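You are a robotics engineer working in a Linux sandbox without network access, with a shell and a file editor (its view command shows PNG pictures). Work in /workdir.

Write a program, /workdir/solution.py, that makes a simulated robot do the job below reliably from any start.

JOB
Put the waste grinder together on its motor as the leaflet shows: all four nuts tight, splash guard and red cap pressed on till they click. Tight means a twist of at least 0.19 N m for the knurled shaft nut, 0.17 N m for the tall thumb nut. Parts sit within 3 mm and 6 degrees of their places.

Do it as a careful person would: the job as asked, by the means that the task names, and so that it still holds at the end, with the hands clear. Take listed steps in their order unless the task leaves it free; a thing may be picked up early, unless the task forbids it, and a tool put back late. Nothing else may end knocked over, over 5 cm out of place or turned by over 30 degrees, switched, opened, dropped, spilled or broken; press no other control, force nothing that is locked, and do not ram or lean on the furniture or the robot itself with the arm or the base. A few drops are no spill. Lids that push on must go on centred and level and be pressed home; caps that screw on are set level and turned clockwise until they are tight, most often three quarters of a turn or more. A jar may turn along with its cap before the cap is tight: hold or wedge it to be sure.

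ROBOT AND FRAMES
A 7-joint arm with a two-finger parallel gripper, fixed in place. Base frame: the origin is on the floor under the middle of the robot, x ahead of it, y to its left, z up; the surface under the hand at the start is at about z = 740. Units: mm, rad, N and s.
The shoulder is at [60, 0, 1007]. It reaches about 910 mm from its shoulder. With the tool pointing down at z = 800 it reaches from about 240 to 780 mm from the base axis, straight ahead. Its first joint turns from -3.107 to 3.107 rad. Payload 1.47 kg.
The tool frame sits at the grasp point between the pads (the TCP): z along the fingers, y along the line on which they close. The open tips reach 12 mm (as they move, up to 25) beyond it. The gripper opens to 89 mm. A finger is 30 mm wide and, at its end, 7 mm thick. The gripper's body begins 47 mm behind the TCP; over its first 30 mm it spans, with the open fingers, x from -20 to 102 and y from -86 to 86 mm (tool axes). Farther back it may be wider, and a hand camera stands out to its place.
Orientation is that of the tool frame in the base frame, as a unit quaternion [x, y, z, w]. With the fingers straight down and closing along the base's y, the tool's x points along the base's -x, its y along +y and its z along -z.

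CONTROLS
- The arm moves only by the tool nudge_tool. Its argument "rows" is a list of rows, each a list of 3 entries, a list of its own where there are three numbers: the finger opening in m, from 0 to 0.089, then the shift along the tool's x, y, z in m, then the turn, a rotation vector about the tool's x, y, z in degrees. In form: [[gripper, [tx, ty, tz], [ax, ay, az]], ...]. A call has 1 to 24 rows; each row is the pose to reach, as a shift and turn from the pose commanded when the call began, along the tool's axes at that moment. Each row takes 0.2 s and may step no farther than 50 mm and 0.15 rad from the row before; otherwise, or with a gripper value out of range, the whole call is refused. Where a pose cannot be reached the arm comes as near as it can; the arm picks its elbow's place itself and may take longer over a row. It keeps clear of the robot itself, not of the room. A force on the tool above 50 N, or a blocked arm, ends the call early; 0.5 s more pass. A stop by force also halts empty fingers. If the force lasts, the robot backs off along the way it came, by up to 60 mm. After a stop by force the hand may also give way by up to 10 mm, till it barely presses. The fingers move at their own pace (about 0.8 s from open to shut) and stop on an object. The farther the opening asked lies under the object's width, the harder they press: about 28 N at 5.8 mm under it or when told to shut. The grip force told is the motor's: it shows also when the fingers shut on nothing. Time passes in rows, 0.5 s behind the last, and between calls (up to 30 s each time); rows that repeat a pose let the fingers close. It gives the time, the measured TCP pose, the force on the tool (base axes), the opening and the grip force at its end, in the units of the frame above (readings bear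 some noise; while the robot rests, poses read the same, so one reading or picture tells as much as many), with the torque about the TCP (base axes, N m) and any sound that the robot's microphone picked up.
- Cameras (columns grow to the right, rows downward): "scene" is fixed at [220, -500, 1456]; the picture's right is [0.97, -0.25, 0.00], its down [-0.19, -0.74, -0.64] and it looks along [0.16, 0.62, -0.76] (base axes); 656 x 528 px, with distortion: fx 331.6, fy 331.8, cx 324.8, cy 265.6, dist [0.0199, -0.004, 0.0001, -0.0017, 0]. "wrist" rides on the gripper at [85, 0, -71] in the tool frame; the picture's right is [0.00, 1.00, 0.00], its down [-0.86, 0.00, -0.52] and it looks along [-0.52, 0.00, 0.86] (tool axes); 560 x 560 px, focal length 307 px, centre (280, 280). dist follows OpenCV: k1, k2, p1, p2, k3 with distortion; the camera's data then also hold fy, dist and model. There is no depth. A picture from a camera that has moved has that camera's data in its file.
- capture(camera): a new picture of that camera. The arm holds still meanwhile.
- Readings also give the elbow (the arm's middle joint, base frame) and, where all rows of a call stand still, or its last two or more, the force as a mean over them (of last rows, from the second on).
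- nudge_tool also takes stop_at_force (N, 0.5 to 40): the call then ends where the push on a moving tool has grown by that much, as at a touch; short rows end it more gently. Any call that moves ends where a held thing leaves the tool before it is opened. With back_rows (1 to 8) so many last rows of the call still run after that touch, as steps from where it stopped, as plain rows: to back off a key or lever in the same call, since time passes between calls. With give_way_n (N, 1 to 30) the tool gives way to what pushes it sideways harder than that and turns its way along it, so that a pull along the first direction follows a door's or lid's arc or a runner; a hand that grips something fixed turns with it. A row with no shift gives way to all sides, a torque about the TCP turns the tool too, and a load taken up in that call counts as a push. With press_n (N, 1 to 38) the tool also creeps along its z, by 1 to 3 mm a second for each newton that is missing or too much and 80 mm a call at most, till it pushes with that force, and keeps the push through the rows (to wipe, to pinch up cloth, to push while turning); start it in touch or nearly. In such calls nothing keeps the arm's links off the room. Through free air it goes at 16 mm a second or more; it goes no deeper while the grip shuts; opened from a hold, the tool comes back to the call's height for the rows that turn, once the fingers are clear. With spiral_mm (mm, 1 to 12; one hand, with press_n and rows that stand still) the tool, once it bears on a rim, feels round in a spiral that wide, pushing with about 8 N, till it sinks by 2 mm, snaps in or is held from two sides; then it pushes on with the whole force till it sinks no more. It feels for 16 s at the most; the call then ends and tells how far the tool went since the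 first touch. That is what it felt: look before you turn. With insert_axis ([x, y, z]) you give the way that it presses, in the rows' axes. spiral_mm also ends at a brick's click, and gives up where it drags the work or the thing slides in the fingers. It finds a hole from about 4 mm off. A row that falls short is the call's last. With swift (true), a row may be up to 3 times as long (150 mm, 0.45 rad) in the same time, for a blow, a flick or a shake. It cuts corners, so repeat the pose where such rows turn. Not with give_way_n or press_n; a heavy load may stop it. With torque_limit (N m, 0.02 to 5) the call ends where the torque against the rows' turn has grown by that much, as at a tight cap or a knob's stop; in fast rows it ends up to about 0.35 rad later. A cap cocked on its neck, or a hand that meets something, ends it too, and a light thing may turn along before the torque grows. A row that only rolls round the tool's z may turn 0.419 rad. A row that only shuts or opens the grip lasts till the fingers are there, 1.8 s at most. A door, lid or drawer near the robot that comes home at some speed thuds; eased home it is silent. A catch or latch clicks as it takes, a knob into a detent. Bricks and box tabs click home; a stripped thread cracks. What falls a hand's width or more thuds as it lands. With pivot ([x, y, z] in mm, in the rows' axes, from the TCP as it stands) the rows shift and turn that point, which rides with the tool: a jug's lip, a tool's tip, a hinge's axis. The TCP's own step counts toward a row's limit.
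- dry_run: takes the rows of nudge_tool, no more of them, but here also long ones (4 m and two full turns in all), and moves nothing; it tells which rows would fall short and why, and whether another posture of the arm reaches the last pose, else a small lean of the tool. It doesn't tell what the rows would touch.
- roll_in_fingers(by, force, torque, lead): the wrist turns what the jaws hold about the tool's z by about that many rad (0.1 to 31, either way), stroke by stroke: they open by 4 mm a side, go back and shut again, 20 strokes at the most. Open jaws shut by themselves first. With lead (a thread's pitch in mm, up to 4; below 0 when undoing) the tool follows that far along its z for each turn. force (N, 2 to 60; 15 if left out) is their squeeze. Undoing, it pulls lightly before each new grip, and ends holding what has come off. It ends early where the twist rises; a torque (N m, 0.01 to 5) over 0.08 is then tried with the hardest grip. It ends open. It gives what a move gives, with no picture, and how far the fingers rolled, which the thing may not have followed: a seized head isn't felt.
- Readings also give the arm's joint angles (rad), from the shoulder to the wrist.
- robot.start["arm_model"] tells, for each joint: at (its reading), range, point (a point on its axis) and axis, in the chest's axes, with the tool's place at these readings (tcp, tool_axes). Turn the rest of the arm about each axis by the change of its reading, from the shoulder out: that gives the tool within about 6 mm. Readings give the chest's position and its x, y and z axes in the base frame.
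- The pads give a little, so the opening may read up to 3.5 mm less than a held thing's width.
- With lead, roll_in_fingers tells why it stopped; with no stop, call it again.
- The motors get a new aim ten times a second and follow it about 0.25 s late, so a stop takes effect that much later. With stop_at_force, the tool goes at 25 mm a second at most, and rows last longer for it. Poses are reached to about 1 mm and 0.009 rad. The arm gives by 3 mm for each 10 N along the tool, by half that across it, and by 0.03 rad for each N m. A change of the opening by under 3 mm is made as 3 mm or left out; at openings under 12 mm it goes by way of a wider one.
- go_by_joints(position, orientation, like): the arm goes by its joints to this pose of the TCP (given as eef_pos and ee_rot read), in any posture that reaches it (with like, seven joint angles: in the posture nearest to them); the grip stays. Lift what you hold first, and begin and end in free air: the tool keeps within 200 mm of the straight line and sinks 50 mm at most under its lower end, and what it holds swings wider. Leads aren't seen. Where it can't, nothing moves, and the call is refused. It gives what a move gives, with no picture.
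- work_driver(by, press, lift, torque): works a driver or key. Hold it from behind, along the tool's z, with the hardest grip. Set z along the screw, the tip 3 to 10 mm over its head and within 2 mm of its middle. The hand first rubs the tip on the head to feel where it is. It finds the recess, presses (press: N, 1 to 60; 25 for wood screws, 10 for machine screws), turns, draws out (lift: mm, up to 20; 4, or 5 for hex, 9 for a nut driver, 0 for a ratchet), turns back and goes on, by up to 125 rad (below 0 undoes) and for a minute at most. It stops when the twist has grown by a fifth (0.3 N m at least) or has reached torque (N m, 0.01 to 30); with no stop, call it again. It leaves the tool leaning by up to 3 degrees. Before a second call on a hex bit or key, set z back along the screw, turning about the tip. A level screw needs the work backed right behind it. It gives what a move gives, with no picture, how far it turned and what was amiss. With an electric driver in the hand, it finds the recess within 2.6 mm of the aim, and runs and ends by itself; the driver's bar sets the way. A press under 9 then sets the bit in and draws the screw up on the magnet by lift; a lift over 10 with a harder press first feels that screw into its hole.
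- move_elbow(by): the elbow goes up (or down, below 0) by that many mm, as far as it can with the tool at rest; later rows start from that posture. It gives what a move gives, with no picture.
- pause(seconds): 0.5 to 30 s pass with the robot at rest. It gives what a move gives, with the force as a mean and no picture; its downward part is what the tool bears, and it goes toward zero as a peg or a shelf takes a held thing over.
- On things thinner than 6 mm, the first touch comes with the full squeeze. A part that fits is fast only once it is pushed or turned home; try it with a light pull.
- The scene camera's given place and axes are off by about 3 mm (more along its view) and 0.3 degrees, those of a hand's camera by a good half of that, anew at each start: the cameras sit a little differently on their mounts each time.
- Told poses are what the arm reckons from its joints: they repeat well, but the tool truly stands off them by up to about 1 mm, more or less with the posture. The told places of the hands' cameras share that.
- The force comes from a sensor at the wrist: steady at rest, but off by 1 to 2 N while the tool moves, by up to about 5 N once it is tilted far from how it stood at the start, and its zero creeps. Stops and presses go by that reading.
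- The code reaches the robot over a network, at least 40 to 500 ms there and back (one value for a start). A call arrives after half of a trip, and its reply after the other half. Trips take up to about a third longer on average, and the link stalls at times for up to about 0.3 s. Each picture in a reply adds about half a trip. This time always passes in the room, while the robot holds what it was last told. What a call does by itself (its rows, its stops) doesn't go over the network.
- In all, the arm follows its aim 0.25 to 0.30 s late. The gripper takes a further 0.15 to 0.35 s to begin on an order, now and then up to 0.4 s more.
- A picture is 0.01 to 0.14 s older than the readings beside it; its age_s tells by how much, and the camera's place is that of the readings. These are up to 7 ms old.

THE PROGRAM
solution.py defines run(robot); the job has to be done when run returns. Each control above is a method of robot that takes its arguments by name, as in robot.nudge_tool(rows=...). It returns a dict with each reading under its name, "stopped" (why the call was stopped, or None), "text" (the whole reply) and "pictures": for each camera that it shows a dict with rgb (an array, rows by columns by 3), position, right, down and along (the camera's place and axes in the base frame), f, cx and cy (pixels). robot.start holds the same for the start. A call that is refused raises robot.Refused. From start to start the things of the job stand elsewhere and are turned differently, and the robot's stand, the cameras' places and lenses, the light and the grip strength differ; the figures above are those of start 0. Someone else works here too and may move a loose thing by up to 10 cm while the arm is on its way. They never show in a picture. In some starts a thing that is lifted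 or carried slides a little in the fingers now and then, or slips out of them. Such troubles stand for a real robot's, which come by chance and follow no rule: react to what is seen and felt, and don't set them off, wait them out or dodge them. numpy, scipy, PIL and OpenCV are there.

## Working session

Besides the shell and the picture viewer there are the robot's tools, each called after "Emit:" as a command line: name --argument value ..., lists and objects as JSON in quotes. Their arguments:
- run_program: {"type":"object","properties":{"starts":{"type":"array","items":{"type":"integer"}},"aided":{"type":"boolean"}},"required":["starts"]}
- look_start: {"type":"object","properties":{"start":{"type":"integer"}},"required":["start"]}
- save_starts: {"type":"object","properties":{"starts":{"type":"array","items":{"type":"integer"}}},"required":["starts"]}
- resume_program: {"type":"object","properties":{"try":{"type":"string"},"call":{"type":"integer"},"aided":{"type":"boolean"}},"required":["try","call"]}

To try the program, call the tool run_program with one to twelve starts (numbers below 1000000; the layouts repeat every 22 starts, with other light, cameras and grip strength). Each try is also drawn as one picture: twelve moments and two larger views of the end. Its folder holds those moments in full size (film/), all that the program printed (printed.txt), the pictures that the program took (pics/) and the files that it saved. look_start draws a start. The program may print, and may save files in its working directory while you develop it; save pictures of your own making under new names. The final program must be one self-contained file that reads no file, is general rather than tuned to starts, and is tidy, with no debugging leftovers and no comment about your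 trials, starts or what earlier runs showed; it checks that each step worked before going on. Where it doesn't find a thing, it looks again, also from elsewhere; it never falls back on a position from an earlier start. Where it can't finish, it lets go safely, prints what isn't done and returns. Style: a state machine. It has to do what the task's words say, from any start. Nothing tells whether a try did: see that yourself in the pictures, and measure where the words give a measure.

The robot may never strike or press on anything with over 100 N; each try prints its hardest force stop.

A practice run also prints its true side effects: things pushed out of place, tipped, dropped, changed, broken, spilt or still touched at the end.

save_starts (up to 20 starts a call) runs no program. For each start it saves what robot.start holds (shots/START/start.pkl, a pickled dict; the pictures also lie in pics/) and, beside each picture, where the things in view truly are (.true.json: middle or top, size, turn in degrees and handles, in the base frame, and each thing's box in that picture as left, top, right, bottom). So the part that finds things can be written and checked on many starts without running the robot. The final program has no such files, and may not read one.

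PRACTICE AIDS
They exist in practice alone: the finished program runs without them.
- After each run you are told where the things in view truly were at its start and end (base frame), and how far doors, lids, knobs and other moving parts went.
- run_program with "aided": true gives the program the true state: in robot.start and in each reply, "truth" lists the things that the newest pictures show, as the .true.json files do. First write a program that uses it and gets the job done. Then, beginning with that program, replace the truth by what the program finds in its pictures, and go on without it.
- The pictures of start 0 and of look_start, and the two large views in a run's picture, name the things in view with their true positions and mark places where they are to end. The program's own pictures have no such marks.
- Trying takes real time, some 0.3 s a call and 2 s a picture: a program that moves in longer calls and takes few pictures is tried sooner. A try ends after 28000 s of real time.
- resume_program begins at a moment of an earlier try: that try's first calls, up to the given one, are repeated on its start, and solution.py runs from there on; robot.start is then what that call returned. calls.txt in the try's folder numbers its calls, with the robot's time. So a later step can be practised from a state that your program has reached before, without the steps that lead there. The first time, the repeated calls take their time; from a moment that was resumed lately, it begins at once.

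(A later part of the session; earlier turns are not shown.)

Emit:
run_program --starts '[94,96,97,99,100,101,102,103,104,108,67,88]' --aided true

```text
start 94: the program ran to its end; ended at 1235 s after 702 calls; force stops 0; side effects: none; picture: runs/033_start94/film.png
truly, at the start (base frame, mm): shaft seal middle [559.0, -84.0, 744.0], turned -76.0 degrees; shaft spacer middle [755.0, 69.0, 745.0], turned -79.0 degrees; spinning plate middle [529.0, -201.0, 748.0], turned 72.0 degrees; swivel lug middle [410.0, 4.0, 746.0], turned -16.0 degrees; swivel lug middle [425.0, -277.0, 746.0], turned 151.0 degrees; grind ring middle [709.0, -227.0, 760.0], turned -18.0 degrees; grinder hopper middle [664.0, 261.0, 781.0], turned -86.0 degrees; knurled shaft nut middle [395.0, 63.0, 748.0], turned 68.0 degrees; tall thumb nut middle [495.0, 32.0, 750.0], turned 154.0 degrees; tall thumb nut middle [461.0, 163.0, 751.0], turned 144.0 degrees; tall thumb nut middle [382.0, -181.0, 750.0], turned -58.0 degrees; splash guard middle [478.0, 308.0, 748.0], turned 75.0 degrees; inlet cap middle [412.0, 143.0, 749.0], turned -6.0 degrees
truly, at the end (base frame, mm): spinning plate middle [594.0, 50.0, 870.0], turned 88.0 degrees; swivel lug middle [596.0, 87.0, 870.0], turned 83.0 degrees; swivel lug middle [592.0, 12.0, 870.0], turned -92.0 degrees; grinder hopper middle [601.0, 50.0, 896.0], turned -90.0 degrees; knurled shaft nut middle [593.0, 50.0, 886.0], turned 40.0 degrees; tall thumb nut middle [565.0, -27.0, 888.0], turned 74.0 degrees; tall thumb nut middle [566.0, 127.0, 888.0], turned 62.0 degrees; tall thumb nut middle [675.0, 50.0, 888.0], turned 8.0 degrees; splash guard middle [594.0, 50.0, 935.0], turned 58.0 degrees; inlet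 cap middle [528.0, 51.0, 923.0], turned -22.0 degrees; grinder motor middle [608.0, 50.0, 814.0], turned -90.0 degrees; nut holder middle [430.0, -174.0, 751.0], turned -90.0 degrees; leaflet middle [915.0, 7.0, 873.0], turned -87.0 degrees
Trouble: stopped while lifting: stopped in row 7: the held thing left the tool; the commanded pose is now the measured one
The grinder is together.

start 96: the program ran to its end; ended at 1374 s after 732 calls; force stops 0; side effects: none; picture: runs/033_start96/film.png
truly, at the start (base frame, mm): shaft seal middle [291.0, 169.0, 744.0], turned 142.0 degrees; shaft spacer middle [463.0, 238.0, 745.0], turned -89.0 degrees; spinning plate middle [462.0, -285.0, 748.0], turned 7.0 degrees; swivel lug middle [452.0, 170.0, 746.0], turned -25.0 degrees; swivel lug middle [359.0, -97.0, 746.0], turned -51.0 degrees; grind ring middle [600.0, -196.0, 760.0], turned 178.0 degrees; grinder hopper middle [585.0, 232.0, 781.0], turned 1.0 degrees; knurled shaft nut middle [397.0, 75.0, 748.0], turned -100.0 degrees; tall thumb nut middle [300.0, -7.0, 750.0], turned 143.0 degrees; tall thumb nut middle [342.0, -325.0, 750.0], turned 151.0 degrees; tall thumb nut middle [479.0, -176.0, 750.0], turned -177.0 degrees; splash guard middle [350.0, 272.0, 748.0], turned 179.0 degrees; inlet cap middle [327.0, 109.0, 749.0], turned -99.0 degrees
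truly, at the end (base frame, mm): spinning plate middle [493.0, 1.0, 870.0], turned 90.0 degrees; swivel lug middle [493.0, -37.0, 870.0], turned -90.0 degrees; swivel lug middle [493.0, 39.0, 870.0], turned 90.0 degrees; grinder hopper middle [501.0, 0.0, 896.0], turned -90.0 degrees; knurled shaft nut middle [493.0, 0.0, 886.0], turned -53.0 degrees; tall thumb nut middle [465.0, 77.0, 888.0], turned -81.0 degrees; tall thumb nut middle [575.0, 0.0, 888.0], turned 6.0 degrees; tall thumb nut middle [465.0, -77.0, 888.0], turned 90.0 degrees; splash guard middle [494.0, 0.0, 935.0], turned 163.0 degrees; inlet cap middle [428.0, 0.0, 923.0], turned -115.0 degrees; grinder motor middle [507.0, 0.0, 814.0], turned -90.0 degrees; nut holder middle [327.0, -226.0, 751.0], turned -91.0 degrees; leaflet middle [803.0, -121.0, 873.0], turned -86.0 degrees
The grinder is together.

start 97: the program ran to its end; ended at 1179 s after 732 calls; force stops 0; side effects: none; picture: runs/033_start97/film.png
truly, at the start (base frame, mm): shaft seal middle [332.0, 345.0, 744.0], turned -143.0 degrees; shaft spacer middle [460.0, 638.0, 745.0], turned 80.0 degrees; spinning plate middle [494.0, 303.0, 748.0], turned -48.0 degrees; swivel lug middle [134.0, 443.0, 746.0], turned 27.0 degrees; swivel lug middle [257.0, 340.0, 746.0], turned -16.0 degrees; grind ring middle [664.0, 367.0, 760.0], turned -35.0 degrees; grinder hopper middle [256.0, 703.0, 781.0], turned -42.0 degrees; knurled shaft nut middle [481.0, 579.0, 748.0], turned -107.0 degrees; tall thumb nut middle [170.0, 389.0, 750.0], turned 152.0 degrees; tall thumb nut middle [542.0, 195.0, 750.0], turned 178.0 degrees; tall thumb nut middle [587.0, 459.0, 750.0], turned -166.0 degrees; splash guard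 middle [142.0, 586.0, 748.0], turned -68.0 degrees; inlet cap middle [230.0, 459.0, 749.0], turned -43.0 degrees; grinder motor middle [359.0, 500.0, 814.0], turned -45.0 degrees; nut holder middle [391.0, 214.0, 751.0], turned -45.0 degrees
truly, at the end (base frame, mm): spinning plate middle [349.0, 490.0, 870.0], turned -44.0 degrees; swivel lug middle [375.0, 464.0, 870.0], turned -46.0 degrees; swivel lug middle [322.0, 516.0, 870.0], turned 136.0 degrees; grind ring middle [349.0, 490.0, 863.0], turned 10.0 degrees; grinder hopper middle [354.0, 496.0, 896.0], turned -45.0 degrees; knurled shaft nut middle [349.0, 490.0, 886.0], turned -60.0 degrees; tall thumb nut middle [407.0, 548.0, 888.0], turned -19.0 degrees; tall thumb nut middle [383.0, 416.0, 888.0], turned 42.0 degrees; tall thumb nut middle [274.0, 525.0, 888.0], turned 178.0 degrees; splash guard middle [349.0, 491.0, 935.0], turned -99.0 degrees; inlet cap middle [302.0, 445.0, 923.0], turned -179.0 degrees; grinder motor middle [359.0, 500.0, 814.0], turned -45.0 degrees; nut holder middle [390.0, 214.0, 751.0], turned -45.0 degrees; leaflet middle [635.0, 669.0, 873.0], turned -46.0 degrees
The grinder is together.

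start 99: the program ran to its end; ended at 1968 s after 937 calls; force stops 0; side effects: none; picture: runs/033_start99/film.png
truly, at the start (base frame, mm): shaft seal middle [321.0, 437.0, 744.0], turned 25.0 degrees; shaft spacer middle [500.0, 460.0, 745.0], turned -158.0 degrees; spinning plate middle [537.0, 351.0, 748.0], turned 39.0 degrees; swivel lug middle [168.0, 492.0, 746.0], turned -10.0 degrees; swivel lug middle [545.0, 177.0, 746.0], turned -65.0 degrees; grind ring middle [655.0, 487.0, 760.0], turned -35.0 degrees; grinder hopper middle [321.0, 768.0, 781.0], turned -160.0 degrees; knurled shaft nut middle [281.0, 539.0, 748.0], turned 123.0 degrees; tall thumb nut middle [216.0, 540.0, 750.0], turned -52.0 degrees; tall thumb nut middle [586.0, 248.0, 750.0], turned 146.0 degrees; tall thumb nut middle [362.0, 337.0, 751.0], turned -73.0 degrees; splash guard middle [120.0, 627.0, 748.0], turned -43.0 degrees; inlet cap middle [229.0, 480.0, 749.0], turned 112.0 degrees; housing seal middle [607.0, 147.0, 743.0], turned -45.0 degrees; nut holder middle [462.0, 285.0, 751.0], turned -45.0 degrees; housing seal middle [668.0, 86.0, 743.0], turned -45.0 degrees
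truly, at the end (base frame, mm): spinning plate middle [410.0, 548.0, 870.0], turned 149.0 degrees; swivel lug middle [441.0, 528.0, 870.0], turned -39.0 degrees; grind ring middle [410.0, 548.0, 863.0], turned -22.0 degrees; grinder hopper middle [414.0, 555.0, 896.0], turned -30.0 degrees; knurled shaft nut middle [410.0, 548.0, 886.0], turned -83.0 degrees; tall thumb nut middle [434.0, 316.0, 775.0], turned -51.0 degrees; tall thumb nut middle [329.0, 562.0, 894.0], turned 116.0 degrees; tall thumb nut middle [451.0, 619.0, 888.0], turned -70.0 degrees; splash guard middle [120.0, 627.0, 748.0], turned -43.0 degrees; inlet cap middle [229.0, 480.0, 749.0], turned 112.0 degrees; grinder motor middle [417.0, 560.0, 814.0], turned -30.0 degrees; leaflet middle [654.0, 792.0, 873.0], turned -45.0 degrees
Trouble: stopped on the way: stopped in row 5: the held thing left the tool; the commanded pose is now the measured one
Trouble: the thumb nut is not in the fingers
Trouble: stopped while lifting: stopped in row 4: the arm was blocked; the commanded pose is now the measured one
Trouble: stopped while lifting: stopped in row 4: the held thing left the tool; the commanded pose is now the measured one
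Trouble: the thumb nut does not go onto its seat
Trouble: the thumb nut does not go onto its seat
Trouble: the thumb nut does not go onto its seat
Trouble: the thumb nut does not go onto its seat
Trouble: the thumb nut does not go onto its seat
Not done: thumb nut, thumb nut, guard, cap

start 100: the program ran to its end; ended at 1834 s after 1098 calls; force stops 0; side effects: none; picture: runs/033_start100/film.png
truly, at the start (base frame, mm): shaft seal middle [100.0, 401.0, 744.0], turned 24.0 degrees; shaft spacer middle [255.0, 264.0, 745.0], turned 47.0 degrees; spinning plate middle [409.0, 275.0, 748.0], turned -137.0 degrees; swivel lug middle [127.0, 484.0, 746.0], turned -81.0 degrees; swivel lug middle [479.0, 140.0, 746.0], turned 10.0 degrees; grind ring middle [511.0, 385.0, 760.0], turned 60.0 degrees; grinder hopper middle [216.0, 659.0, 781.0], turned -37.0 degrees; knurled shaft nut middle [152.0, 309.0, 748.0], turned -65.0 degrees; tall thumb nut middle [181.0, 351.0, 751.0], turned 171.0 degrees; tall thumb nut middle [141.0, 436.0, 750.0], turned 148.0 degrees; tall thumb nut middle [287.0, 327.0, 750.0], turned -150.0 degrees; splash guard middle [0.0, 490.0, 748.0], turned 78.0 degrees; inlet cap middle [150.0, 537.0, 749.0], turned 166.0 degrees; grinder motor middle [324.0, 465.0, 814.0], turned -45.0 degrees
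truly, at the end (base frame, mm): spinning plate middle [313.0, 455.0, 870.0], turned -46.0 degrees; swivel lug middle [338.0, 428.0, 870.0], turned -47.0 degrees; grinder hopper middle [318.0, 461.0, 896.0], turned -45.0 degrees; knurled shaft nut middle [313.0, 455.0, 886.0], turned 17.0 degrees; tall thumb nut middle [239.0, 489.0, 888.0], turned 156.0 degrees; tall thumb nut middle [348.0, 381.0, 888.0], turned 119.0 degrees; tall thumb nut middle [371.0, 513.0, 888.0], turned 39.0 degrees; splash guard middle [313.0, 455.0, 935.0], turned 45.0 degrees; inlet cap middle [266.0, 409.0, 923.0], turned 61.0 degrees; grinder motor middle [323.0, 465.0, 814.0], turned -45.0 degrees; nut holder middle [353.0, 179.0, 751.0], turned -46.0 degrees; leaflet middle [502.0, 702.0, 873.0], turned -41.0 degrees
Trouble: the lug is not in the fingers
Trouble: stopped on the way: stopped in row 6: the held thing left the tool; the commanded pose is now the measured one
Trouble: stopped while lifting: stopped in row 8: the held thing left the tool; the commanded pose is now the measured one
Trouble: stopped on the way: stopped in row 7: the held thing left the tool; the commanded pose is now the measured one
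Trouble: the cap does not go onto its seat
Trouble: stopped on the way: stopped in row 5: the held thing left the tool; the commanded pose is now the measured one
The grinder is together.

start 101: the program ran to its end; ended at 1380 s after 743 calls; force stops 0; side effects: none; picture: runs/033_start101/film.png
truly, at the start (base frame, mm): shaft seal middle [380.0, 240.0, 744.0], turned 148.0 degrees; shaft spacer middle [323.0, 230.0, 745.0], turned 30.0 degrees; spinning plate middle [501.0, 204.0, 748.0], turned -45.0 degrees; swivel lug middle [253.0, 330.0, 746.0], turned 40.0 degrees; swivel lug middle [303.0, 284.0, 746.0], turned 120.0 degrees; grind ring middle [616.0, 307.0, 760.0], turned 170.0 degrees; grinder hopper middle [287.0, 587.0, 781.0], turned -43.0 degrees; knurled shaft nut middle [537.0, 86.0, 748.0], turned 72.0 degrees; tall thumb nut middle [417.0, 139.0, 755.0], turned 72.0 degrees; tall thumb nut middle [646.0, 162.0, 751.0], turned 168.0 degrees; tall thumb nut middle [310.0, 180.0, 751.0], turned 99.0 degrees; splash guard middle [163.0, 410.0, 748.0], turned -27.0 degrees; inlet cap middle [234.0, 276.0, 749.0], turned -65.0 degrees; grinder motor middle [394.0, 394.0, 814.0], turned -45.0 degrees
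truly, at the end (base frame, mm): spinning plate middle [383.0, 384.0, 870.0], turned -48.0 degrees; swivel lug middle [358.0, 411.0, 870.0], turned 133.0 degrees; swivel lug middle [408.0, 356.0, 870.0], turned -46.0 degrees; grinder hopper middle [388.0, 389.0, 896.0], turned -46.0 degrees; knurled shaft nut middle [384.0, 384.0, 886.0], turned 175.0 degrees; tall thumb nut middle [442.0, 441.0, 888.0], turned 47.0 degrees; tall thumb nut middle [418.0, 309.0, 888.0], turned 131.0 degrees; tall thumb nut middle [310.0, 419.0, 888.0], turned 31.0 degrees; splash guard middle [383.0, 384.0, 935.0], turned -44.0 degrees; inlet cap middle [336.0, 338.0, 923.0], turned -94.0 degrees; grinder motor middle [394.0, 394.0, 814.0], turned -46.0 degrees; nut holder middle [419.0, 96.0, 751.0], turned -31.0 degrees; leaflet middle [524.0, 657.0, 873.0], turned -48.0 degrees
Trouble: the fingers met something by the thumb nut
The grinder is together.

start 102: the program ran to its end; ended at 1424 s after 810 calls; force stops 0; side effects: none; picture: runs/033_start102/film.png
truly, at the start (base frame, mm): shaft seal middle [82.0, 462.0, 744.0], turned -120.0 degrees; shaft spacer middle [226.0, 364.0, 745.0], turned -64.0 degrees; spinning plate middle [470.0, 309.0, 748.0], turned 142.0 degrees; swivel lug middle [488.0, 111.0, 746.0], turned -60.0 degrees; swivel lug middle [204.0, 462.0, 746.0], turned -32.0 degrees; grind ring middle [558.0, 420.0, 760.0], turned -50.0 degrees; grinder hopper middle [247.0, 722.0, 781.0], turned -132.0 degrees; knurled shaft nut middle [260.0, 438.0, 748.0], turned -139.0 degrees; tall thumb nut middle [312.0, 204.0, 751.0], turned -101.0 degrees; tall thumb nut middle [308.0, 343.0, 750.0], turned -101.0 degrees; tall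 thumb nut middle [635.0, 333.0, 750.0], turned -163.0 degrees; splash guard middle [158.0, 543.0, 748.0], turned 26.0 degrees; inlet cap middle [-6.0, 561.0, 749.0], turned 114.0 degrees
truly, at the end (base frame, mm): spinning plate middle [349.0, 490.0, 870.0], turned 134.0 degrees; swivel lug middle [375.0, 463.0, 870.0], turned -47.0 degrees; swivel lug middle [323.0, 517.0, 870.0], turned 136.0 degrees; grind ring middle [349.0, 491.0, 863.0], turned 25.0 degrees; grinder hopper middle [354.0, 495.0, 896.0], turned -45.0 degrees; knurled shaft nut middle [349.0, 490.0, 886.0], turned 147.0 degrees; tall thumb nut middle [407.0, 548.0, 888.0], turned -18.0 degrees; tall thumb nut middle [274.0, 525.0, 888.0], turned -119.0 degrees; tall thumb nut middle [383.0, 416.0, 888.0], turned 57.0 degrees; splash guard middle [349.0, 490.0, 935.0], turned -1.0 degrees; inlet cap middle [302.0, 444.0, 923.0], turned -156.0 degrees; grinder motor middle [359.0, 500.0, 814.0], turned -45.0 degrees; nut holder middle [390.0, 214.0, 751.0], turned -45.0 degrees; leaflet middle [594.0, 709.0, 873.0], turned -48.0 degrees
The grinder is together.

start 103: the program ran to its end; ended at 1584 s after 819 calls; force stops 0; side effects: none; picture: runs/033_start103/film.png
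truly, at the start (base frame, mm): shaft seal middle [351.0, -280.0, 744.0], turned -56.0 degrees; shaft spacer middle [33.0, -491.0, 745.0], turned -114.0 degrees; spinning plate middle [190.0, -595.0, 748.0], turned -84.0 degrees; swivel lug middle [304.0, -382.0, 746.0], turned 66.0 degrees; swivel lug middle [337.0, -334.0, 746.0], turned 121.0 degrees; grind ring middle [370.0, -635.0, 760.0], turned -147.0 degrees; grinder hopper middle [624.0, -332.0, 781.0], turned -124.0 degrees; knurled shaft nut middle [284.0, -245.0, 748.0], turned 153.0 degrees; tall thumb nut middle [139.0, -447.0, 755.0], turned 127.0 degrees; tall thumb nut middle [68.0, -550.0, 751.0], turned -150.0 degrees; tall thumb nut middle [300.0, -486.0, 750.0], turned 91.0 degrees; splash guard middle [453.0, -154.0, 748.0], turned 63.0 degrees; inlet cap middle [523.0, -83.0, 749.0], turned 121.0 degrees; nut holder middle [164.0, -441.0, 751.0], turned -120.0 degrees; housing seal middle [6.0, -607.0, 743.0], turned -135.0 degrees; inlet elbow middle [95.0, -690.0, 755.0], turned -135.0 degrees
truly, at the end (base frame, mm): spinning plate middle [419.0, -419.0, 870.0], turned -138.0 degrees; swivel lug middle [391.0, -444.0, 870.0], turned -140.0 degrees; swivel lug middle [446.0, -394.0, 870.0], turned 45.0 degrees; grind ring middle [419.0, -419.0, 863.0], turned -176.0 degrees; grinder hopper middle [425.0, -424.0, 896.0], turned -135.0 degrees; knurled shaft nut middle [419.0, -419.0, 886.0], turned 48.0 degrees; tall thumb nut middle [454.0, -345.0, 888.0], turned 159.0 degrees; tall thumb nut middle [476.0, -478.0, 888.0], turned -124.0 degrees; tall thumb nut middle [344.0, -453.0, 888.0], turned -15.0 degrees; splash guard middle [419.0, -419.0, 935.0], turned 16.0 degrees; inlet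 cap middle [373.0, -372.0, 923.0], turned -150.0 degrees; grinder motor middle [429.0, -430.0, 814.0], turned -136.0 degrees; nut holder middle [164.0, -438.0, 751.0], turned -119.0 degrees; leaflet middle [589.0, -689.0, 873.0], turned -137.0 degrees
The grinder is together.

start 104: the program ran to its end; ended at 1169 s after 727 calls; force stops 0; side effects: none; picture: runs/033_start104/film.png
truly, at the start (base frame, mm): shaft seal middle [358.0, 389.0, 744.0], turned 6.0 degrees; shaft spacer middle [529.0, 404.0, 745.0], turned 79.0 degrees; spinning plate middle [584.0, 274.0, 748.0], turned 153.0 degrees; swivel lug middle [300.0, 345.0, 746.0], turned -88.0 degrees; swivel lug middle [239.0, 576.0, 746.0], turned -165.0 degrees; grind ring middle [629.0, 453.0, 760.0], turned -48.0 degrees; grinder hopper middle [354.0, 722.0, 781.0], turned -41.0 degrees; knurled shaft nut middle [403.0, 293.0, 748.0], turned 44.0 degrees; tall thumb nut middle [255.0, 383.0, 751.0], turned 163.0 degrees; tall thumb nut middle [471.0, 325.0, 751.0], turned -83.0 degrees; tall thumb nut middle [417.0, 342.0, 750.0], turned 145.0 degrees; splash guard middle [132.0, 585.0, 748.0], turned 38.0 degrees; inlet cap middle [314.0, 563.0, 749.0], turned 146.0 degrees
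truly, at the end (base frame, mm): spinning plate middle [420.0, 490.0, 870.0], turned 136.0 degrees; swivel lug middle [446.0, 464.0, 870.0], turned -45.0 degrees; swivel lug middle [392.0, 516.0, 870.0], turned 138.0 degrees; grind ring middle [420.0, 490.0, 863.0], turned -18.0 degrees; grinder hopper middle [426.0, 495.0, 896.0], turned -45.0 degrees; knurled shaft nut middle [420.0, 490.0, 886.0], turned 63.0 degrees; tall thumb nut middle [345.0, 525.0, 888.0], turned -87.0 degrees; tall thumb nut middle [478.0, 547.0, 888.0], turned 0.0 degrees; tall thumb nut middle [454.0, 415.0, 888.0], turned -45.0 degrees; splash guard middle [421.0, 490.0, 935.0], turned 21.0 degrees; inlet cap middle [374.0, 444.0, 923.0], turned 55.0 degrees; grinder motor middle [430.0, 500.0, 814.0], turned -45.0 degrees; nut holder middle [460.0, 215.0, 751.0], turned -44.0 degrees; leaflet middle [674.0, 719.0, 873.0], turned -45.0 degrees
The grinder is together.

start 108: the program ran to its end; ended at 1205 s after 704 calls; force stops 0; side effects: none; picture: runs/033_start108/film.png
truly, at the start (base frame, mm): shaft seal middle [197.0, 417.0, 744.0], turned -123.0 degrees; shaft spacer middle [336.0, 209.0, 745.0], turned 9.0 degrees; spinning plate middle [576.0, 160.0, 748.0], turned -48.0 degrees; swivel lug middle [307.0, 389.0, 746.0], turned 36.0 degrees; swivel lug middle [348.0, 340.0, 746.0], turned -46.0 degrees; grind ring middle [685.0, 299.0, 760.0], turned -35.0 degrees; grinder hopper middle [314.0, 611.0, 781.0], turned -45.0 degrees; knurled shaft nut middle [224.0, 486.0, 748.0], turned 10.0 degrees; tall thumb nut middle [278.0, 327.0, 751.0], turned 161.0 degrees; tall thumb nut middle [546.0, 293.0, 751.0], turned -52.0 degrees; tall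 thumb nut middle [473.0, 227.0, 751.0], turned 170.0 degrees; splash guard middle [122.0, 531.0, 748.0], turned 102.0 degrees; inlet cap middle [406.0, 280.0, 749.0], turned 96.0 degrees; grinder motor middle [430.0, 430.0, 814.0], turned -45.0 degrees; nut holder middle [462.0, 144.0, 751.0], turned -45.0 degrees
truly, at the end (base frame, mm): spinning plate middle [419.0, 420.0, 870.0], turned -48.0 degrees; swivel lug middle [394.0, 447.0, 870.0], turned 131.0 degrees; swivel lug middle [444.0, 392.0, 870.0], turned -47.0 degrees; grind ring middle [419.0, 419.0, 863.0], turned 38.0 degrees; grinder hopper middle [424.0, 425.0, 896.0], turned -46.0 degrees; knurled shaft nut middle [419.0, 419.0, 886.0], turned 41.0 degrees; tall thumb nut middle [345.0, 454.0, 888.0], turned -116.0 degrees; tall thumb nut middle [454.0, 345.0, 888.0], turned 8.0 degrees; tall thumb nut middle [478.0, 477.0, 888.0], turned 12.0 degrees; splash guard middle [419.0, 420.0, 935.0], turned 88.0 degrees; inlet cap middle [372.0, 374.0, 923.0], turned -146.0 degrees; grinder motor middle [430.0, 430.0, 814.0], turned -45.0 degrees; nut holder middle [461.0, 143.0, 751.0], turned -45.0 degrees; leaflet middle [593.0, 671.0, 873.0], turned -39.0 degrees
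The grinder is together.

start 67: the program ran to its end; ended at 1245 s after 622 calls; force stops 0; side effects: none; picture: runs/033_start67/film.png
truly, at the start (base frame, mm): shaft seal middle [365.0, 312.0, 744.0], turned 147.0 degrees; spinning plate middle [569.0, 373.0, 748.0], turned -151.0 degrees; swivel lug middle [388.0, 267.0, 746.0], turned -81.0 degrees; swivel lug middle [317.0, 369.0, 746.0], turned 93.0 degrees; grind ring middle [761.0, 413.0, 760.0], turned 30.0 degrees; grinder hopper middle [316.0, 685.0, 781.0], turned 44.0 degrees; knurled shaft nut middle [399.0, 397.0, 748.0], turned -91.0 degrees; tall thumb nut middle [644.0, 243.0, 750.0], turned -62.0 degrees; tall thumb nut middle [302.0, 442.0, 751.0], turned 21.0 degrees; tall thumb nut middle [729.0, 278.0, 751.0], turned -30.0 degrees; splash guard middle [160.0, 596.0, 748.0], turned 48.0 degrees; inlet cap middle [319.0, 495.0, 749.0], turned 128.0 degrees; nut holder middle [497.0, 250.0, 751.0], turned -45.0 degrees
truly, at the end (base frame, mm): 
Trouble: the spacer is not in the fingers
Trouble: stopped while lifting: stopped in row 6: the held thing left the tool; the commanded pose is now the measured one
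Trouble: stopped while lifting: stopped in row 1: the held thing left the tool; the commanded pose is now the measured one
Trouble: the shaft nut does not go onto its seat
Trouble: the shaft nut does not go onto its seat
Trouble: the shaft nut does not go onto its seat
Trouble: the shaft nut does not go onto its seat
Trouble: the shaft nut does not go onto its seat
Trouble: the shaft nut does not go onto its seat
Trouble: the shaft nut is not in the fingers
Trouble: the shaft nut does not go onto its seat
Trouble: the shaft nut does not go onto its seat
Trouble: the shaft nut does not go onto its seat
Not done: shaft nut, ring, hopper, thumb nut, thumb nut, thumb nut, guard, cap

start 88: the program ran to its end; ended at 1815 s after 902 calls; force stops 0; side effects: none; picture: runs/033_start88/film.png
truly, at the start (base frame, mm): shaft seal middle [295.0, 265.0, 744.0], turned -108.0 degrees; shaft spacer middle [276.0, -207.0, 745.0], turned -5.0 degrees; spinning plate middle [449.0, -269.0, 748.0], turned 83.0 degrees; swivel lug middle [370.0, 162.0, 746.0], turned 48.0 degrees; swivel lug middle [423.0, -143.0, 746.0], turned -17.0 degrees; grind ring middle [672.0, -250.0, 760.0], turned 107.0 degrees; grinder hopper middle [560.0, 253.0, 781.0], turned -87.0 degrees; knurled shaft nut middle [632.0, -74.0, 748.0], turned 90.0 degrees; tall thumb nut middle [276.0, 98.0, 750.0], turned -141.0 degrees; tall thumb nut middle [332.0, -300.0, 751.0], turned -174.0 degrees; tall thumb nut middle [363.0, 52.0, 751.0], turned 147.0 degrees; splash guard middle [395.0, 275.0, 748.0], turned 111.0 degrees; inlet cap middle [349.0, -71.0, 749.0], turned 41.0 degrees; nut holder middle [328.0, -175.0, 751.0], turned -90.0 degrees; grinder motor middle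 [507.0, 50.0, 814.0], turned -90.0 degrees; inlet elbow middle [455.0, -370.0, 755.0], turned -90.0 degrees
truly, at the end (base frame, mm): spinning plate middle [491.0, 52.0, 870.0], turned 91.0 degrees; swivel lug middle [491.0, 15.0, 870.0], turned -91.0 degrees; swivel lug middle [490.0, 90.0, 870.0], turned 94.0 degrees; grinder hopper middle [499.0, 52.0, 896.0], turned -90.0 degrees; knurled shaft nut middle [491.0, 52.0, 886.0], turned -90.0 degrees; tall thumb nut middle [463.0, -25.0, 888.0], turned 119.0 degrees; tall thumb nut middle [573.0, 52.0, 888.0], turned -66.0 degrees; tall thumb nut middle [463.0, 129.0, 888.0], turned 125.0 degrees; splash guard middle [492.0, 52.0, 935.0], turned 95.0 degrees; inlet cap middle [426.0, 52.0, 923.0], turned 133.0 degrees; grinder motor middle [505.0, 52.0, 814.0], turned -90.0 degrees; nut holder middle [329.0, -177.0, 751.0], turned -90.0 degrees; leaflet middle [776.0, 97.0, 873.0], turned -88.0 degrees
The grinder is together.
```

```bash
cd /workdir; cat tmp/lg.sh tmp/lh.sh; grep -n "thumb nut -> motor" runs/033_start99/log.txt | head -3; awk '/thumb nut -> holder/{f=1} f' runs/033_start99/log.txt | grep -v "elbow\|out of reach" | cut -c1-200 | head -90
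```

```text
#!/bin/sh
# lg.sh run from to
awk -v a=$2 -v b=$3 '{ if ($1+0>0) n=$1+0; if (n>=a && n<=b) print }' runs/$1*/log.txt | grep -v 'recover\|BEGIN\|END' | sed 's/stopped in row/row/;s/ top  *$//;s/Trouble//;s/the commanded pose is now the measured one//;s/  */ /g;s/\[ /[/g;s/-0\.\([] ]\)/0\1/g;s/\([ []\)0\.\([] ]\)/\10\2/g' | cut -c1-180
#!/bin/sh
# short log: only plans, troubles, replans, surveys and big errors
tmp/lg.sh $1 $2 $3 | grep 'plan\|TROUBLE\|REFUSED\|leant\|POSTURE\|REPLAN\|survey\|give' | sed 's/hop[0-9]* //;s/rin[0-9]* //;s/gua[0-9]* //;s/ open [0-9.]* sq.*//;s/plan == //;s/ top .* REPLAN/ REPLAN/;s/stopped in row//;s/the held thing left the tool;/slip/' | cut -c1-130
85: 356 plan     == thumb nut -> motor cost 3.9 lean 16 j7 -0.6   
105: 521 plan     == thumb nut -> motor cost 3.2 lean 0 j7 0.1   
118: 570 plan     == thumb nut -> motor cost 3.6 lean 0 j7 -1.5   
 296 plan     == thumb nut -> holder cost 7.7 lean 23 j7 1.7   (6s)
 296 size_up  0.65/222 [-0.  0. -0.] ERR[1.3 0.4 0.0] yaw0.1  
 299 approach 0.76/198 off 2.4 ERR[-0.0 1.6 0.6] tilt82 top   
 305 grip     open 25.2 sq 27.7  
      > 309 stopped in row 5: the held thing left the tool; 
 308 carry    TROUBLE Trouble('stopped on the way: stopped in row 5: the held thing left the tool; the commanded pose is now the measured one') open 0.0 sq 16.8 F [-0.8  1.9 -0.1]
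 310 recover   
 311 survey   gua71 hol73 thu80 thu69 cap79 thu73 lack []  (7s)
 330 plan     == thumb nut -> holder cost 8.1 lean 29 j7 2.1   
 330 size_up  0.68/222 [-0.  0.  0.] ERR[1.1 0.3 -0.0] yaw0.1  
 333 approach 0.66/193 off 4.9 ERR[-0.6 1.2 3.4] tilt82 top   
 339 grip     open 24.8 sq 28.1  
 350 align    ERR[0.9 0.0 -1.5] | base 0.38/170 [-1.9 -2.  -0.7] ERR[3.9 0.4 -0.0] yaw-0.6  
 352 seat     n1 over -1.1 dxy [0.4 0.4] F [0.  0.5 1.7]  
 355 check    0.44/105 [-2.6 -0.1  0. ] ERR[1.3 0.1 0.3]  
 356 plan     == thumb nut -> motor cost 3.9 lean 16 j7 -0.6   
 356 approach 0.71/81 off 3.1 ERR[0.8 0.5 0.3] top thu39  
 362 grip     open 24.4 sq 28.1  
 372 align    ERR[1.0 0.8 -0.1] tilt1 | base 0.69/73 [-0.9  0.4 -0.6] ERR[0.5 0.1 -0.0] yaw-0.6  
 374 seat     n1 over -0.1 dxy [ 0.3 -1.4] F [-0.3  1.5  0.6]  
      > 480 stopped in row 3: the torque grew by the amount asked; 
     tighten 0.32 turns 6.07 range -0.9 0.5 Mz [0.04 0.05 0.17 0.2  0.21 0.29 0.23 0.28 0.36] F [-3.6 -0.6  1. ] maxF 11
 493 plan     == thumb nut -> holder cost 10.2 lean -22 j7 1.5   
 493 size_up  0.74/222 [0. 0. 0.] ERR[1.6 0.6 -0.0] yaw0.3  
 497 approach 0.48/195 off 1.1 ERR[1.8 0.0 0.6] tilt82 top thu39  
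 503 grip     open 24.8 sq 27.9  
 515 align    ERR[1.0 -1.3 -1.0] tilt2 | base 0.55/85 [-1.1  0.5 -0. ] ERR[2.0 -0.5 -0.0] yaw0.3  
 517 seat     n1 over -1.5 dxy [-0.2 -0.2] F [0.3 0.8 0.9]  
 520 check    0.52/70 [ 0.5 -1.6 -0. ] ERR[0.1 -1.4 0.3]  
 521 plan     == thumb nut -> motor cost 3.2 lean 0 j7 0.1   
 521 approach 0.51/93 off 0.7 ERR[0.7 0.8 0.3] top   
 527 grip     open 24.8 sq 28.3  
 540 align    ERR[0.7 1.0 6.6] tilt1 | base 0.62/203 [ 2.  -1.8 -1.5] ERR[1.4 0.9 0.0] yaw-0.1  
      > 544 the tool went since the first touch: [-1.6, -0.3, 0.3] | stopped in row 2: it sank and bears again, or is held from two sides; 
      > 547 the tool went since the first touch: [-0.6, 2.4, 2.2] | stopped in row 2: the held thing left the tool; 
 542 seat     TROUBLE Trouble('the thumb nut is not in the fingers') open 0.0 sq 17.7 F [-0.3  0.9  1.3]
 550 recover   
 551 survey   gua71 hol73 cap79 thu73 thu61 lack []  (6s)
 570 plan     == thumb nut -> motor cost 3.6 lean 0 j7 -1.5   
 570 approach 0.61/92 off 0.8 ERR[0.4 0.4 0.3] top thu30  
 575 grip     open 24.8 sq 28.1  
      > 578 stopped in row 4: the arm was blocked; 
 578 carry    TROUBLE Trouble('stopped while lifting: stopped in row 4: the arm was blocked; the commanded pose is now the measured one') open 24.8 sq 27.7 F [ -0.2   1.9 -16.2]
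      > 579 stopped in row 4: the held thing left the tool; 
 579 recover  TROUBLE Trouble('stopped while lifting: stopped in row 4: the held thing left the tool; the commanded pose is now the measured one') open 0.0 sq 17.8 F [ 0.   0.9 -0.1]
 580 recover   
 581 survey   gua71 hol73 cap79 thu73 lack ['thumb nut']  (14s)
 617 plan     == thumb nut -> table cost -0.7 lean 0 j7 -0.8 h6  (5s)
 617 approach 0.74/194 off 1.3 ERR[1.2 0.9 0.6] tilt82 top thu32 thu39 thu34 thu34 thu28 thu29 thu13 thu13 thu27 thu21   
 622 grip     open 55.2 sq 28.1  
 631 align     
 632 seat     n1 over 0.3 dxy [-0.3  0.4] F [-0.3  0.8  0.9]  
 635 check    0.81/86 [-0.1  0.1 -0. ] ERR[0.4 -0.0 0.6] tilt82  
 636 survey   gua71 hol73 cap79 thu81 lack ['thumb nut']  (15s)
 673 plan     == thumb nut -> holder cost 8.4 lean -8 j7 2.7   
 673 size_up  0.70/222 [-0.  0. -0.] ERR[1.5 0.6 -0.1] yaw0.3  
 676 approach 0.50/74 off 8.2 ERR[34.8 136.5 11.7] tilt82 top thu20 thu34 thu23 thu38 thu18 thu17 thu24 thu21 thu2 thu4 th REPLAN 
 680 plan     == thumb nut -> holder cost 8.4 lean -8 j7 2.7   
 680 size_up  0.71/222 [0. 0. 0.] ERR[1.6 0.4 -0.1] yaw0.3  
 683 approach 0.57/199 off 1.8 ERR[1.8 1.9 0.6] tilt82 top thu20 thu35  
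 689 grip     open 25.2 sq 28.1  
 703 align    ERR[0.9 -0.8 -2.2] tilt1 | base 0.62/44 [-0.4  0.7 -0.4] ERR[1.4 -0.3 -0.1] yaw-0.1  
 705 seat     n1 over -2.4 dxy [-0.5 -0.2] F [0.2 0.2 0. ]  
 708 check    0.47/82 [-0.1 -1.7 -0. ] ERR[-0.2 -0.9 0.2]  
 709 plan     == thumb nut -> motor cost 5.1 lean 8 j7 -0.1   
 709 approach 0.64/88 off 0.4 ERR[0.8 0.9 0.2] top   
 715 grip     open 24.8 sq 27.8  
 724 align    ERR[0.9 0.5 -0.3] tilt1 | base 0.24/137 [-6.7  1.8 -0.6] ERR[10.3 7.6 0.0] yaw-17.7  
 726 seat     TROUBLE Trouble('the thumb nut does not go onto its seat') open 24.8 sq 27.9 F [-0.3  1.2 -0.8]
 727 recover   
 735 survey   gua71 hol73 cap79 thu52L thu46 lack []  
 754 plan     == thumb nut -> motor cost 6.1 lean 8 j7 -0.1   
 754 approach 0.63/88 off 0.3 ERR[1.5 0.8 0.2] top   
 759 grip     open 24.8 sq 27.7  
 768 align    ERR[1.0 0.5 -0.2] | base 0.20/29 [-3.   0.4  0.7] ERR[13.8 9.4 0.0] yaw-16.3  
 770 seat     TROUBLE Trouble('the thumb nut does not go onto its seat') open 24.8 sq 27.8 F [-0.2  1.3 -0.6]
 771 recover   
 779 survey   gua71 hol73 cap79 thu52L thu46 lack []  
 798 plan     == thumb nut -> motor cost 6.6 lean 0 j7 -0.1   
 798 approach 0.58/92 off 0.5 ERR[0.6 0.3 0.2] top   
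 803 grip     open 24.8 sq 27.9  
 815 align    ERR[0.8 1.5 0.4] | base 0.17/167 [-0.3 -1.8  1.5] ERR[17.1 9.7 0.0] yaw-15.6  
 817 seat     TROUBLE Trouble('the thumb nut does not go onto its seat') open 24.8 sq 28.0 F [ 0.6  1.  -0.6]
 818 recover   
 826 survey   gua71 hol73 cap79 thu52L thu46 lack []  
 845 plan     == thumb nut -> motor cost 8.3 lean 0 j7 -0.1   
 845 approach 0.58/92 off 0.4 ERR[0.3 0.5 0.2] top   
 850 grip     open 24.8 sq 28.0  
 860 align    ERR[0.5 0.7 -0.2] | base 0.18/202 [-2.  -1.1  0.5] ERR[15.6 8.9 0.0] yaw-16.5  
 862 seat     TROUBLE Trouble('the thumb nut does not go onto its seat') open 24.8 sq 27.6 F [ 0.   1.4 -0.6]
```

```bash
cd /workdir; tmp/lg.sh 033_start67 0 400 | grep -v "elbow\|out of reach\|grip " | cut -c1-170 | head -80
```

```text
 1 find_motor 0.64 [454.8 524.9 740. 0 0 45. ] [1.1 -0.7 3.8 -0.4 0.2 0.1] ERR[0.2 -0.6 0.0] yaw-0.0 (6s)
 16 survey hop70 pla76 rin57 gua69 hol72 thu75 thu71 thu68 sea79 cap75 sha82 spa76 lug71 lug68 lack [] (33s)
 34 plan == seal -> motor cost 5.4 lean 0 j7 -1.0 
 34 approach 0.74/96 off 2.0 ERR[0.1 0.5 0.5]
 48 align ERR[0.8 -0.1 -0.9] | base 0.62/582 [0.3 0.3 0 ] ERR[0.2 -0.2 0.0] yaw-0.0 
 50 seat n1 over -0.8 dxy [-0.3 0.2] F [-0.2 -0.1 0.8] 
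 53 check 0.73/75 [-0.3 0 0 ] ERR[0.9 0.0 0.5] 
 54 plan == spacer -> table cost 7.5 lean 45 j7 1.5 h3 
 54 approach 0.82/68 off 1.8 ERR[0.0 -0.5 -0.0]
 73 align 
 74 seat n1 over 0.0 dxy [-0.2 0.1] F [-0.7 -0.4 0.8] 
 77 check 0.88/69 [-0.4 0.6 0 ] ERR[0.7 -0.6 0.0] 
 78 plan == spacer -> motor cost 5.8 lean 8 j7 0.1 
 78 approach 0.81/81 off 0.2 ERR[0.5 -0.8 0.0] top thu37 spa39 spa39 spa39 spa38 spa37 spa38 
 88 survey hop70 pla76 rin57 gua69 hol72 thu75 thu71 thu68 cap75 sha82 lug71 lug68 spa73 lack [] (8s)
 107 plan == spacer -> motor cost 6.0 lean 8 j7 1.7 
 107 approach 0.78/81 off 0.2 ERR[0.4 -0.2 0.0] top spa32 spa39 spa37 spa35 spa33 spa32 spa39 
 121 align ERR[0.1 -0.1 -0.9] | base 0.62/547 [0.1 0.2 0 ] ERR[0.2 -0.4 0.0] yaw-0.0 
 123 seat n1 over 0.0 dxy [0.2 0 ] F [0.2 0 0.7] 
 126 check 0.79/60 [-0.1 0.1 0 ] ERR[0.7 -0.0 0.0] 
 127 plan == plate -> motor cost 4.8 lean 0 j7 -0.7 
 127 approach 0.73/313 off 0.0 ERR[0.6 -0.2 0.2] yaw0.4 top thu37 thu33 
 > 138 heard: thud | row 6: the held thing left the tool; 
 136 carry TROUBLE ('stopped while lifting: row 6: the held thing left the tool; ') open 0.0 sq 22.4 F [0 0.4 -0.2]
 140 survey hop70 rin57 gua69 hol72 thu75 thu71 thu68 cap75 sha82 lug71 lug68 pla75 lack [] (8s)
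 159 plan == plate -> motor cost 4.9 lean 0 j7 0.5 
 159 approach 0.74/338 off 0.0 ERR[0.7 -0.6 0.2] yaw0.2 top thu25 
 172 align ERR[0.6 -0.2 -0.0] yaw-0.1 | base 0.60/373 [0.2 0.1 0 ] ERR[0.2 -0.4 -0.0] yaw0.0 
 174 seat n1 over -0.5 dxy [0 -0.4] F [0.2 0.2 -1.7] 
 177 check 0.74/324 [0.2 -0.4 0.2] ERR[-0.4 0.1 0.3] yaw-0.1 
 178 plan == lug -> plate cost 8.4 lean 0 j7 -0.6 
 178 approach 0.74/86 off 2.6 ERR[0.2 -0.2 -0.5] yaw2.0
 193 align ERR[-0.0 -0.9 1.0] yaw1.6 | base 0.67/179 [0.4 -0.4 0.2] ERR[-0.4 0.6 0.2] yaw0.1 
 195 seat n1 over -1.7 dxy [-0.1 -0.7] F [-0.2 -0.4 4. ] 
 198 check 0.77/73 [-0.8 -0.5 -1.2] ERR[-1.0 0.4 0.5] yaw2.1 
 199 plan == lug -> plate cost 8.6 lean 0 j7 -1.0 
 199 approach 0.77/78 off 2.6 ERR[0.4 0.1 -0.5] yaw-0.3
 214 align ERR[-0.1 0.4 0.1] yaw-0.1 | base 0.62/304 [-0.2 0.2 -0.8] ERR[-0.4 0.4 0.1] yaw0.3 
 216 seat n1 over -0.4 dxy [-0.2 1.3] F [-0.5 0.2 1.6] 
 219 check 0.82/62 [0.2 0.3 -0.3] ERR[-0.8 -0.1 0.4] yaw-0.7 
 220 plan == shaft nut -> motor cost 4.9 lean 0 j7 -1.2 
 220 approach 0.86/79 off 1.7 ERR[0.0 0.1 0.0]
 > 231 row 1: the held thing left the tool; 
 229 carry TROUBLE ('stopped while lifting: row 1: the held thing left the tool; ') open 0.0 sq 22.6 F [0.1 0.5 0.3]
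 233 survey hop70 rin57 gua69 hol72 thu75 thu71 thu68 cap75 sha72 lack [] (7s)
 252 plan == shaft nut -> motor cost 4.7 lean 0 j7 -0.9 
 252 approach 0.82/79 off 0.1 ERR[-0.2 -0.0 0.0] tilt180 top sha35 sha38 sha24 sha29 sha32 sha33 sha30 sha26 
 265 align ERR[0.4 0.1 -0.2] tilt180 | base 0.69/436 [0.3 0.2 0 ] ERR[0.2 -0.3 -0.0] yaw0.0 
 267 seat TROUBLE ('the shaft nut does not go onto its seat') open 25.9 sq 27.8 F [-0.1 0.3 0.7]
 276 survey hop70 rin57 gua69 hol72 thu75 thu71 thu68 cap75 sha72 lack [] 
 295 plan == shaft nut -> motor cost 6.5 lean 0 j7 -0.9 
 295 approach 0.82/79 off 0.1 ERR[0.1 -0.4 0.0] tilt180 top sha26 sha31 sha32 sha31 sha32 sha30 sha35 sha28 
 308 align ERR[0.5 -0.6 -0.4] tilt180 | base 0.61/449 [0.4 0 0.2] ERR[0.4 -0.3 -0.0] yaw0.2 
 310 seat TROUBLE ('the shaft nut does not go onto its seat') open 25.9 sq 28.1 F [0.6 0.8 0.3]
 319 survey hop70 rin57 gua69 hol72 thu75 thu71 thu68 cap75 sha72 lack [] 
 338 plan == shaft nut -> motor cost 6.7 lean 0 j7 -0.9 
 338 approach 0.82/79 off 0.1 ERR[0.5 -0.1 0.0] tilt180 top sha25 sha26 sha30 sha29 sha32 sha30 sha35 sha30 
 351 align ERR[-0.1 -0.4 0.0] tilt180 | base 0.67/514 [0.4 -0.3 -0.1] ERR[0.7 -0.5 -0.0] yaw-0.1 
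 353 seat TROUBLE ('the shaft nut does not go onto its seat') open 25.9 sq 28.0 F [0.1 0.3 0.4]
 362 survey hop70 rin57 gua69 hol72 thu75 thu71 thu68 cap75 sha72 lack [] (4s)
 381 plan == shaft nut -> motor cost 7.4 lean -16 j7 -0.6 
 381 approach 0.83/79 off 0.1 ERR[0.1 -0.2 0.0] tilt180 top thu28 sha32 sha32 sha26 sha33 sha31 sha31 sha33 sha30 
 394 align ERR[-0.1 0.1 -0.4] tilt180 | base 0.64/545 [-0.2 0.5 0.1] ERR[-0.3 -0.4 -0.0] yaw0.1 
 396 seat TROUBLE ('the shaft nut does not go onto its seat') open 25.9 sq 28.1 F [0.4 0.3 1. ]
```

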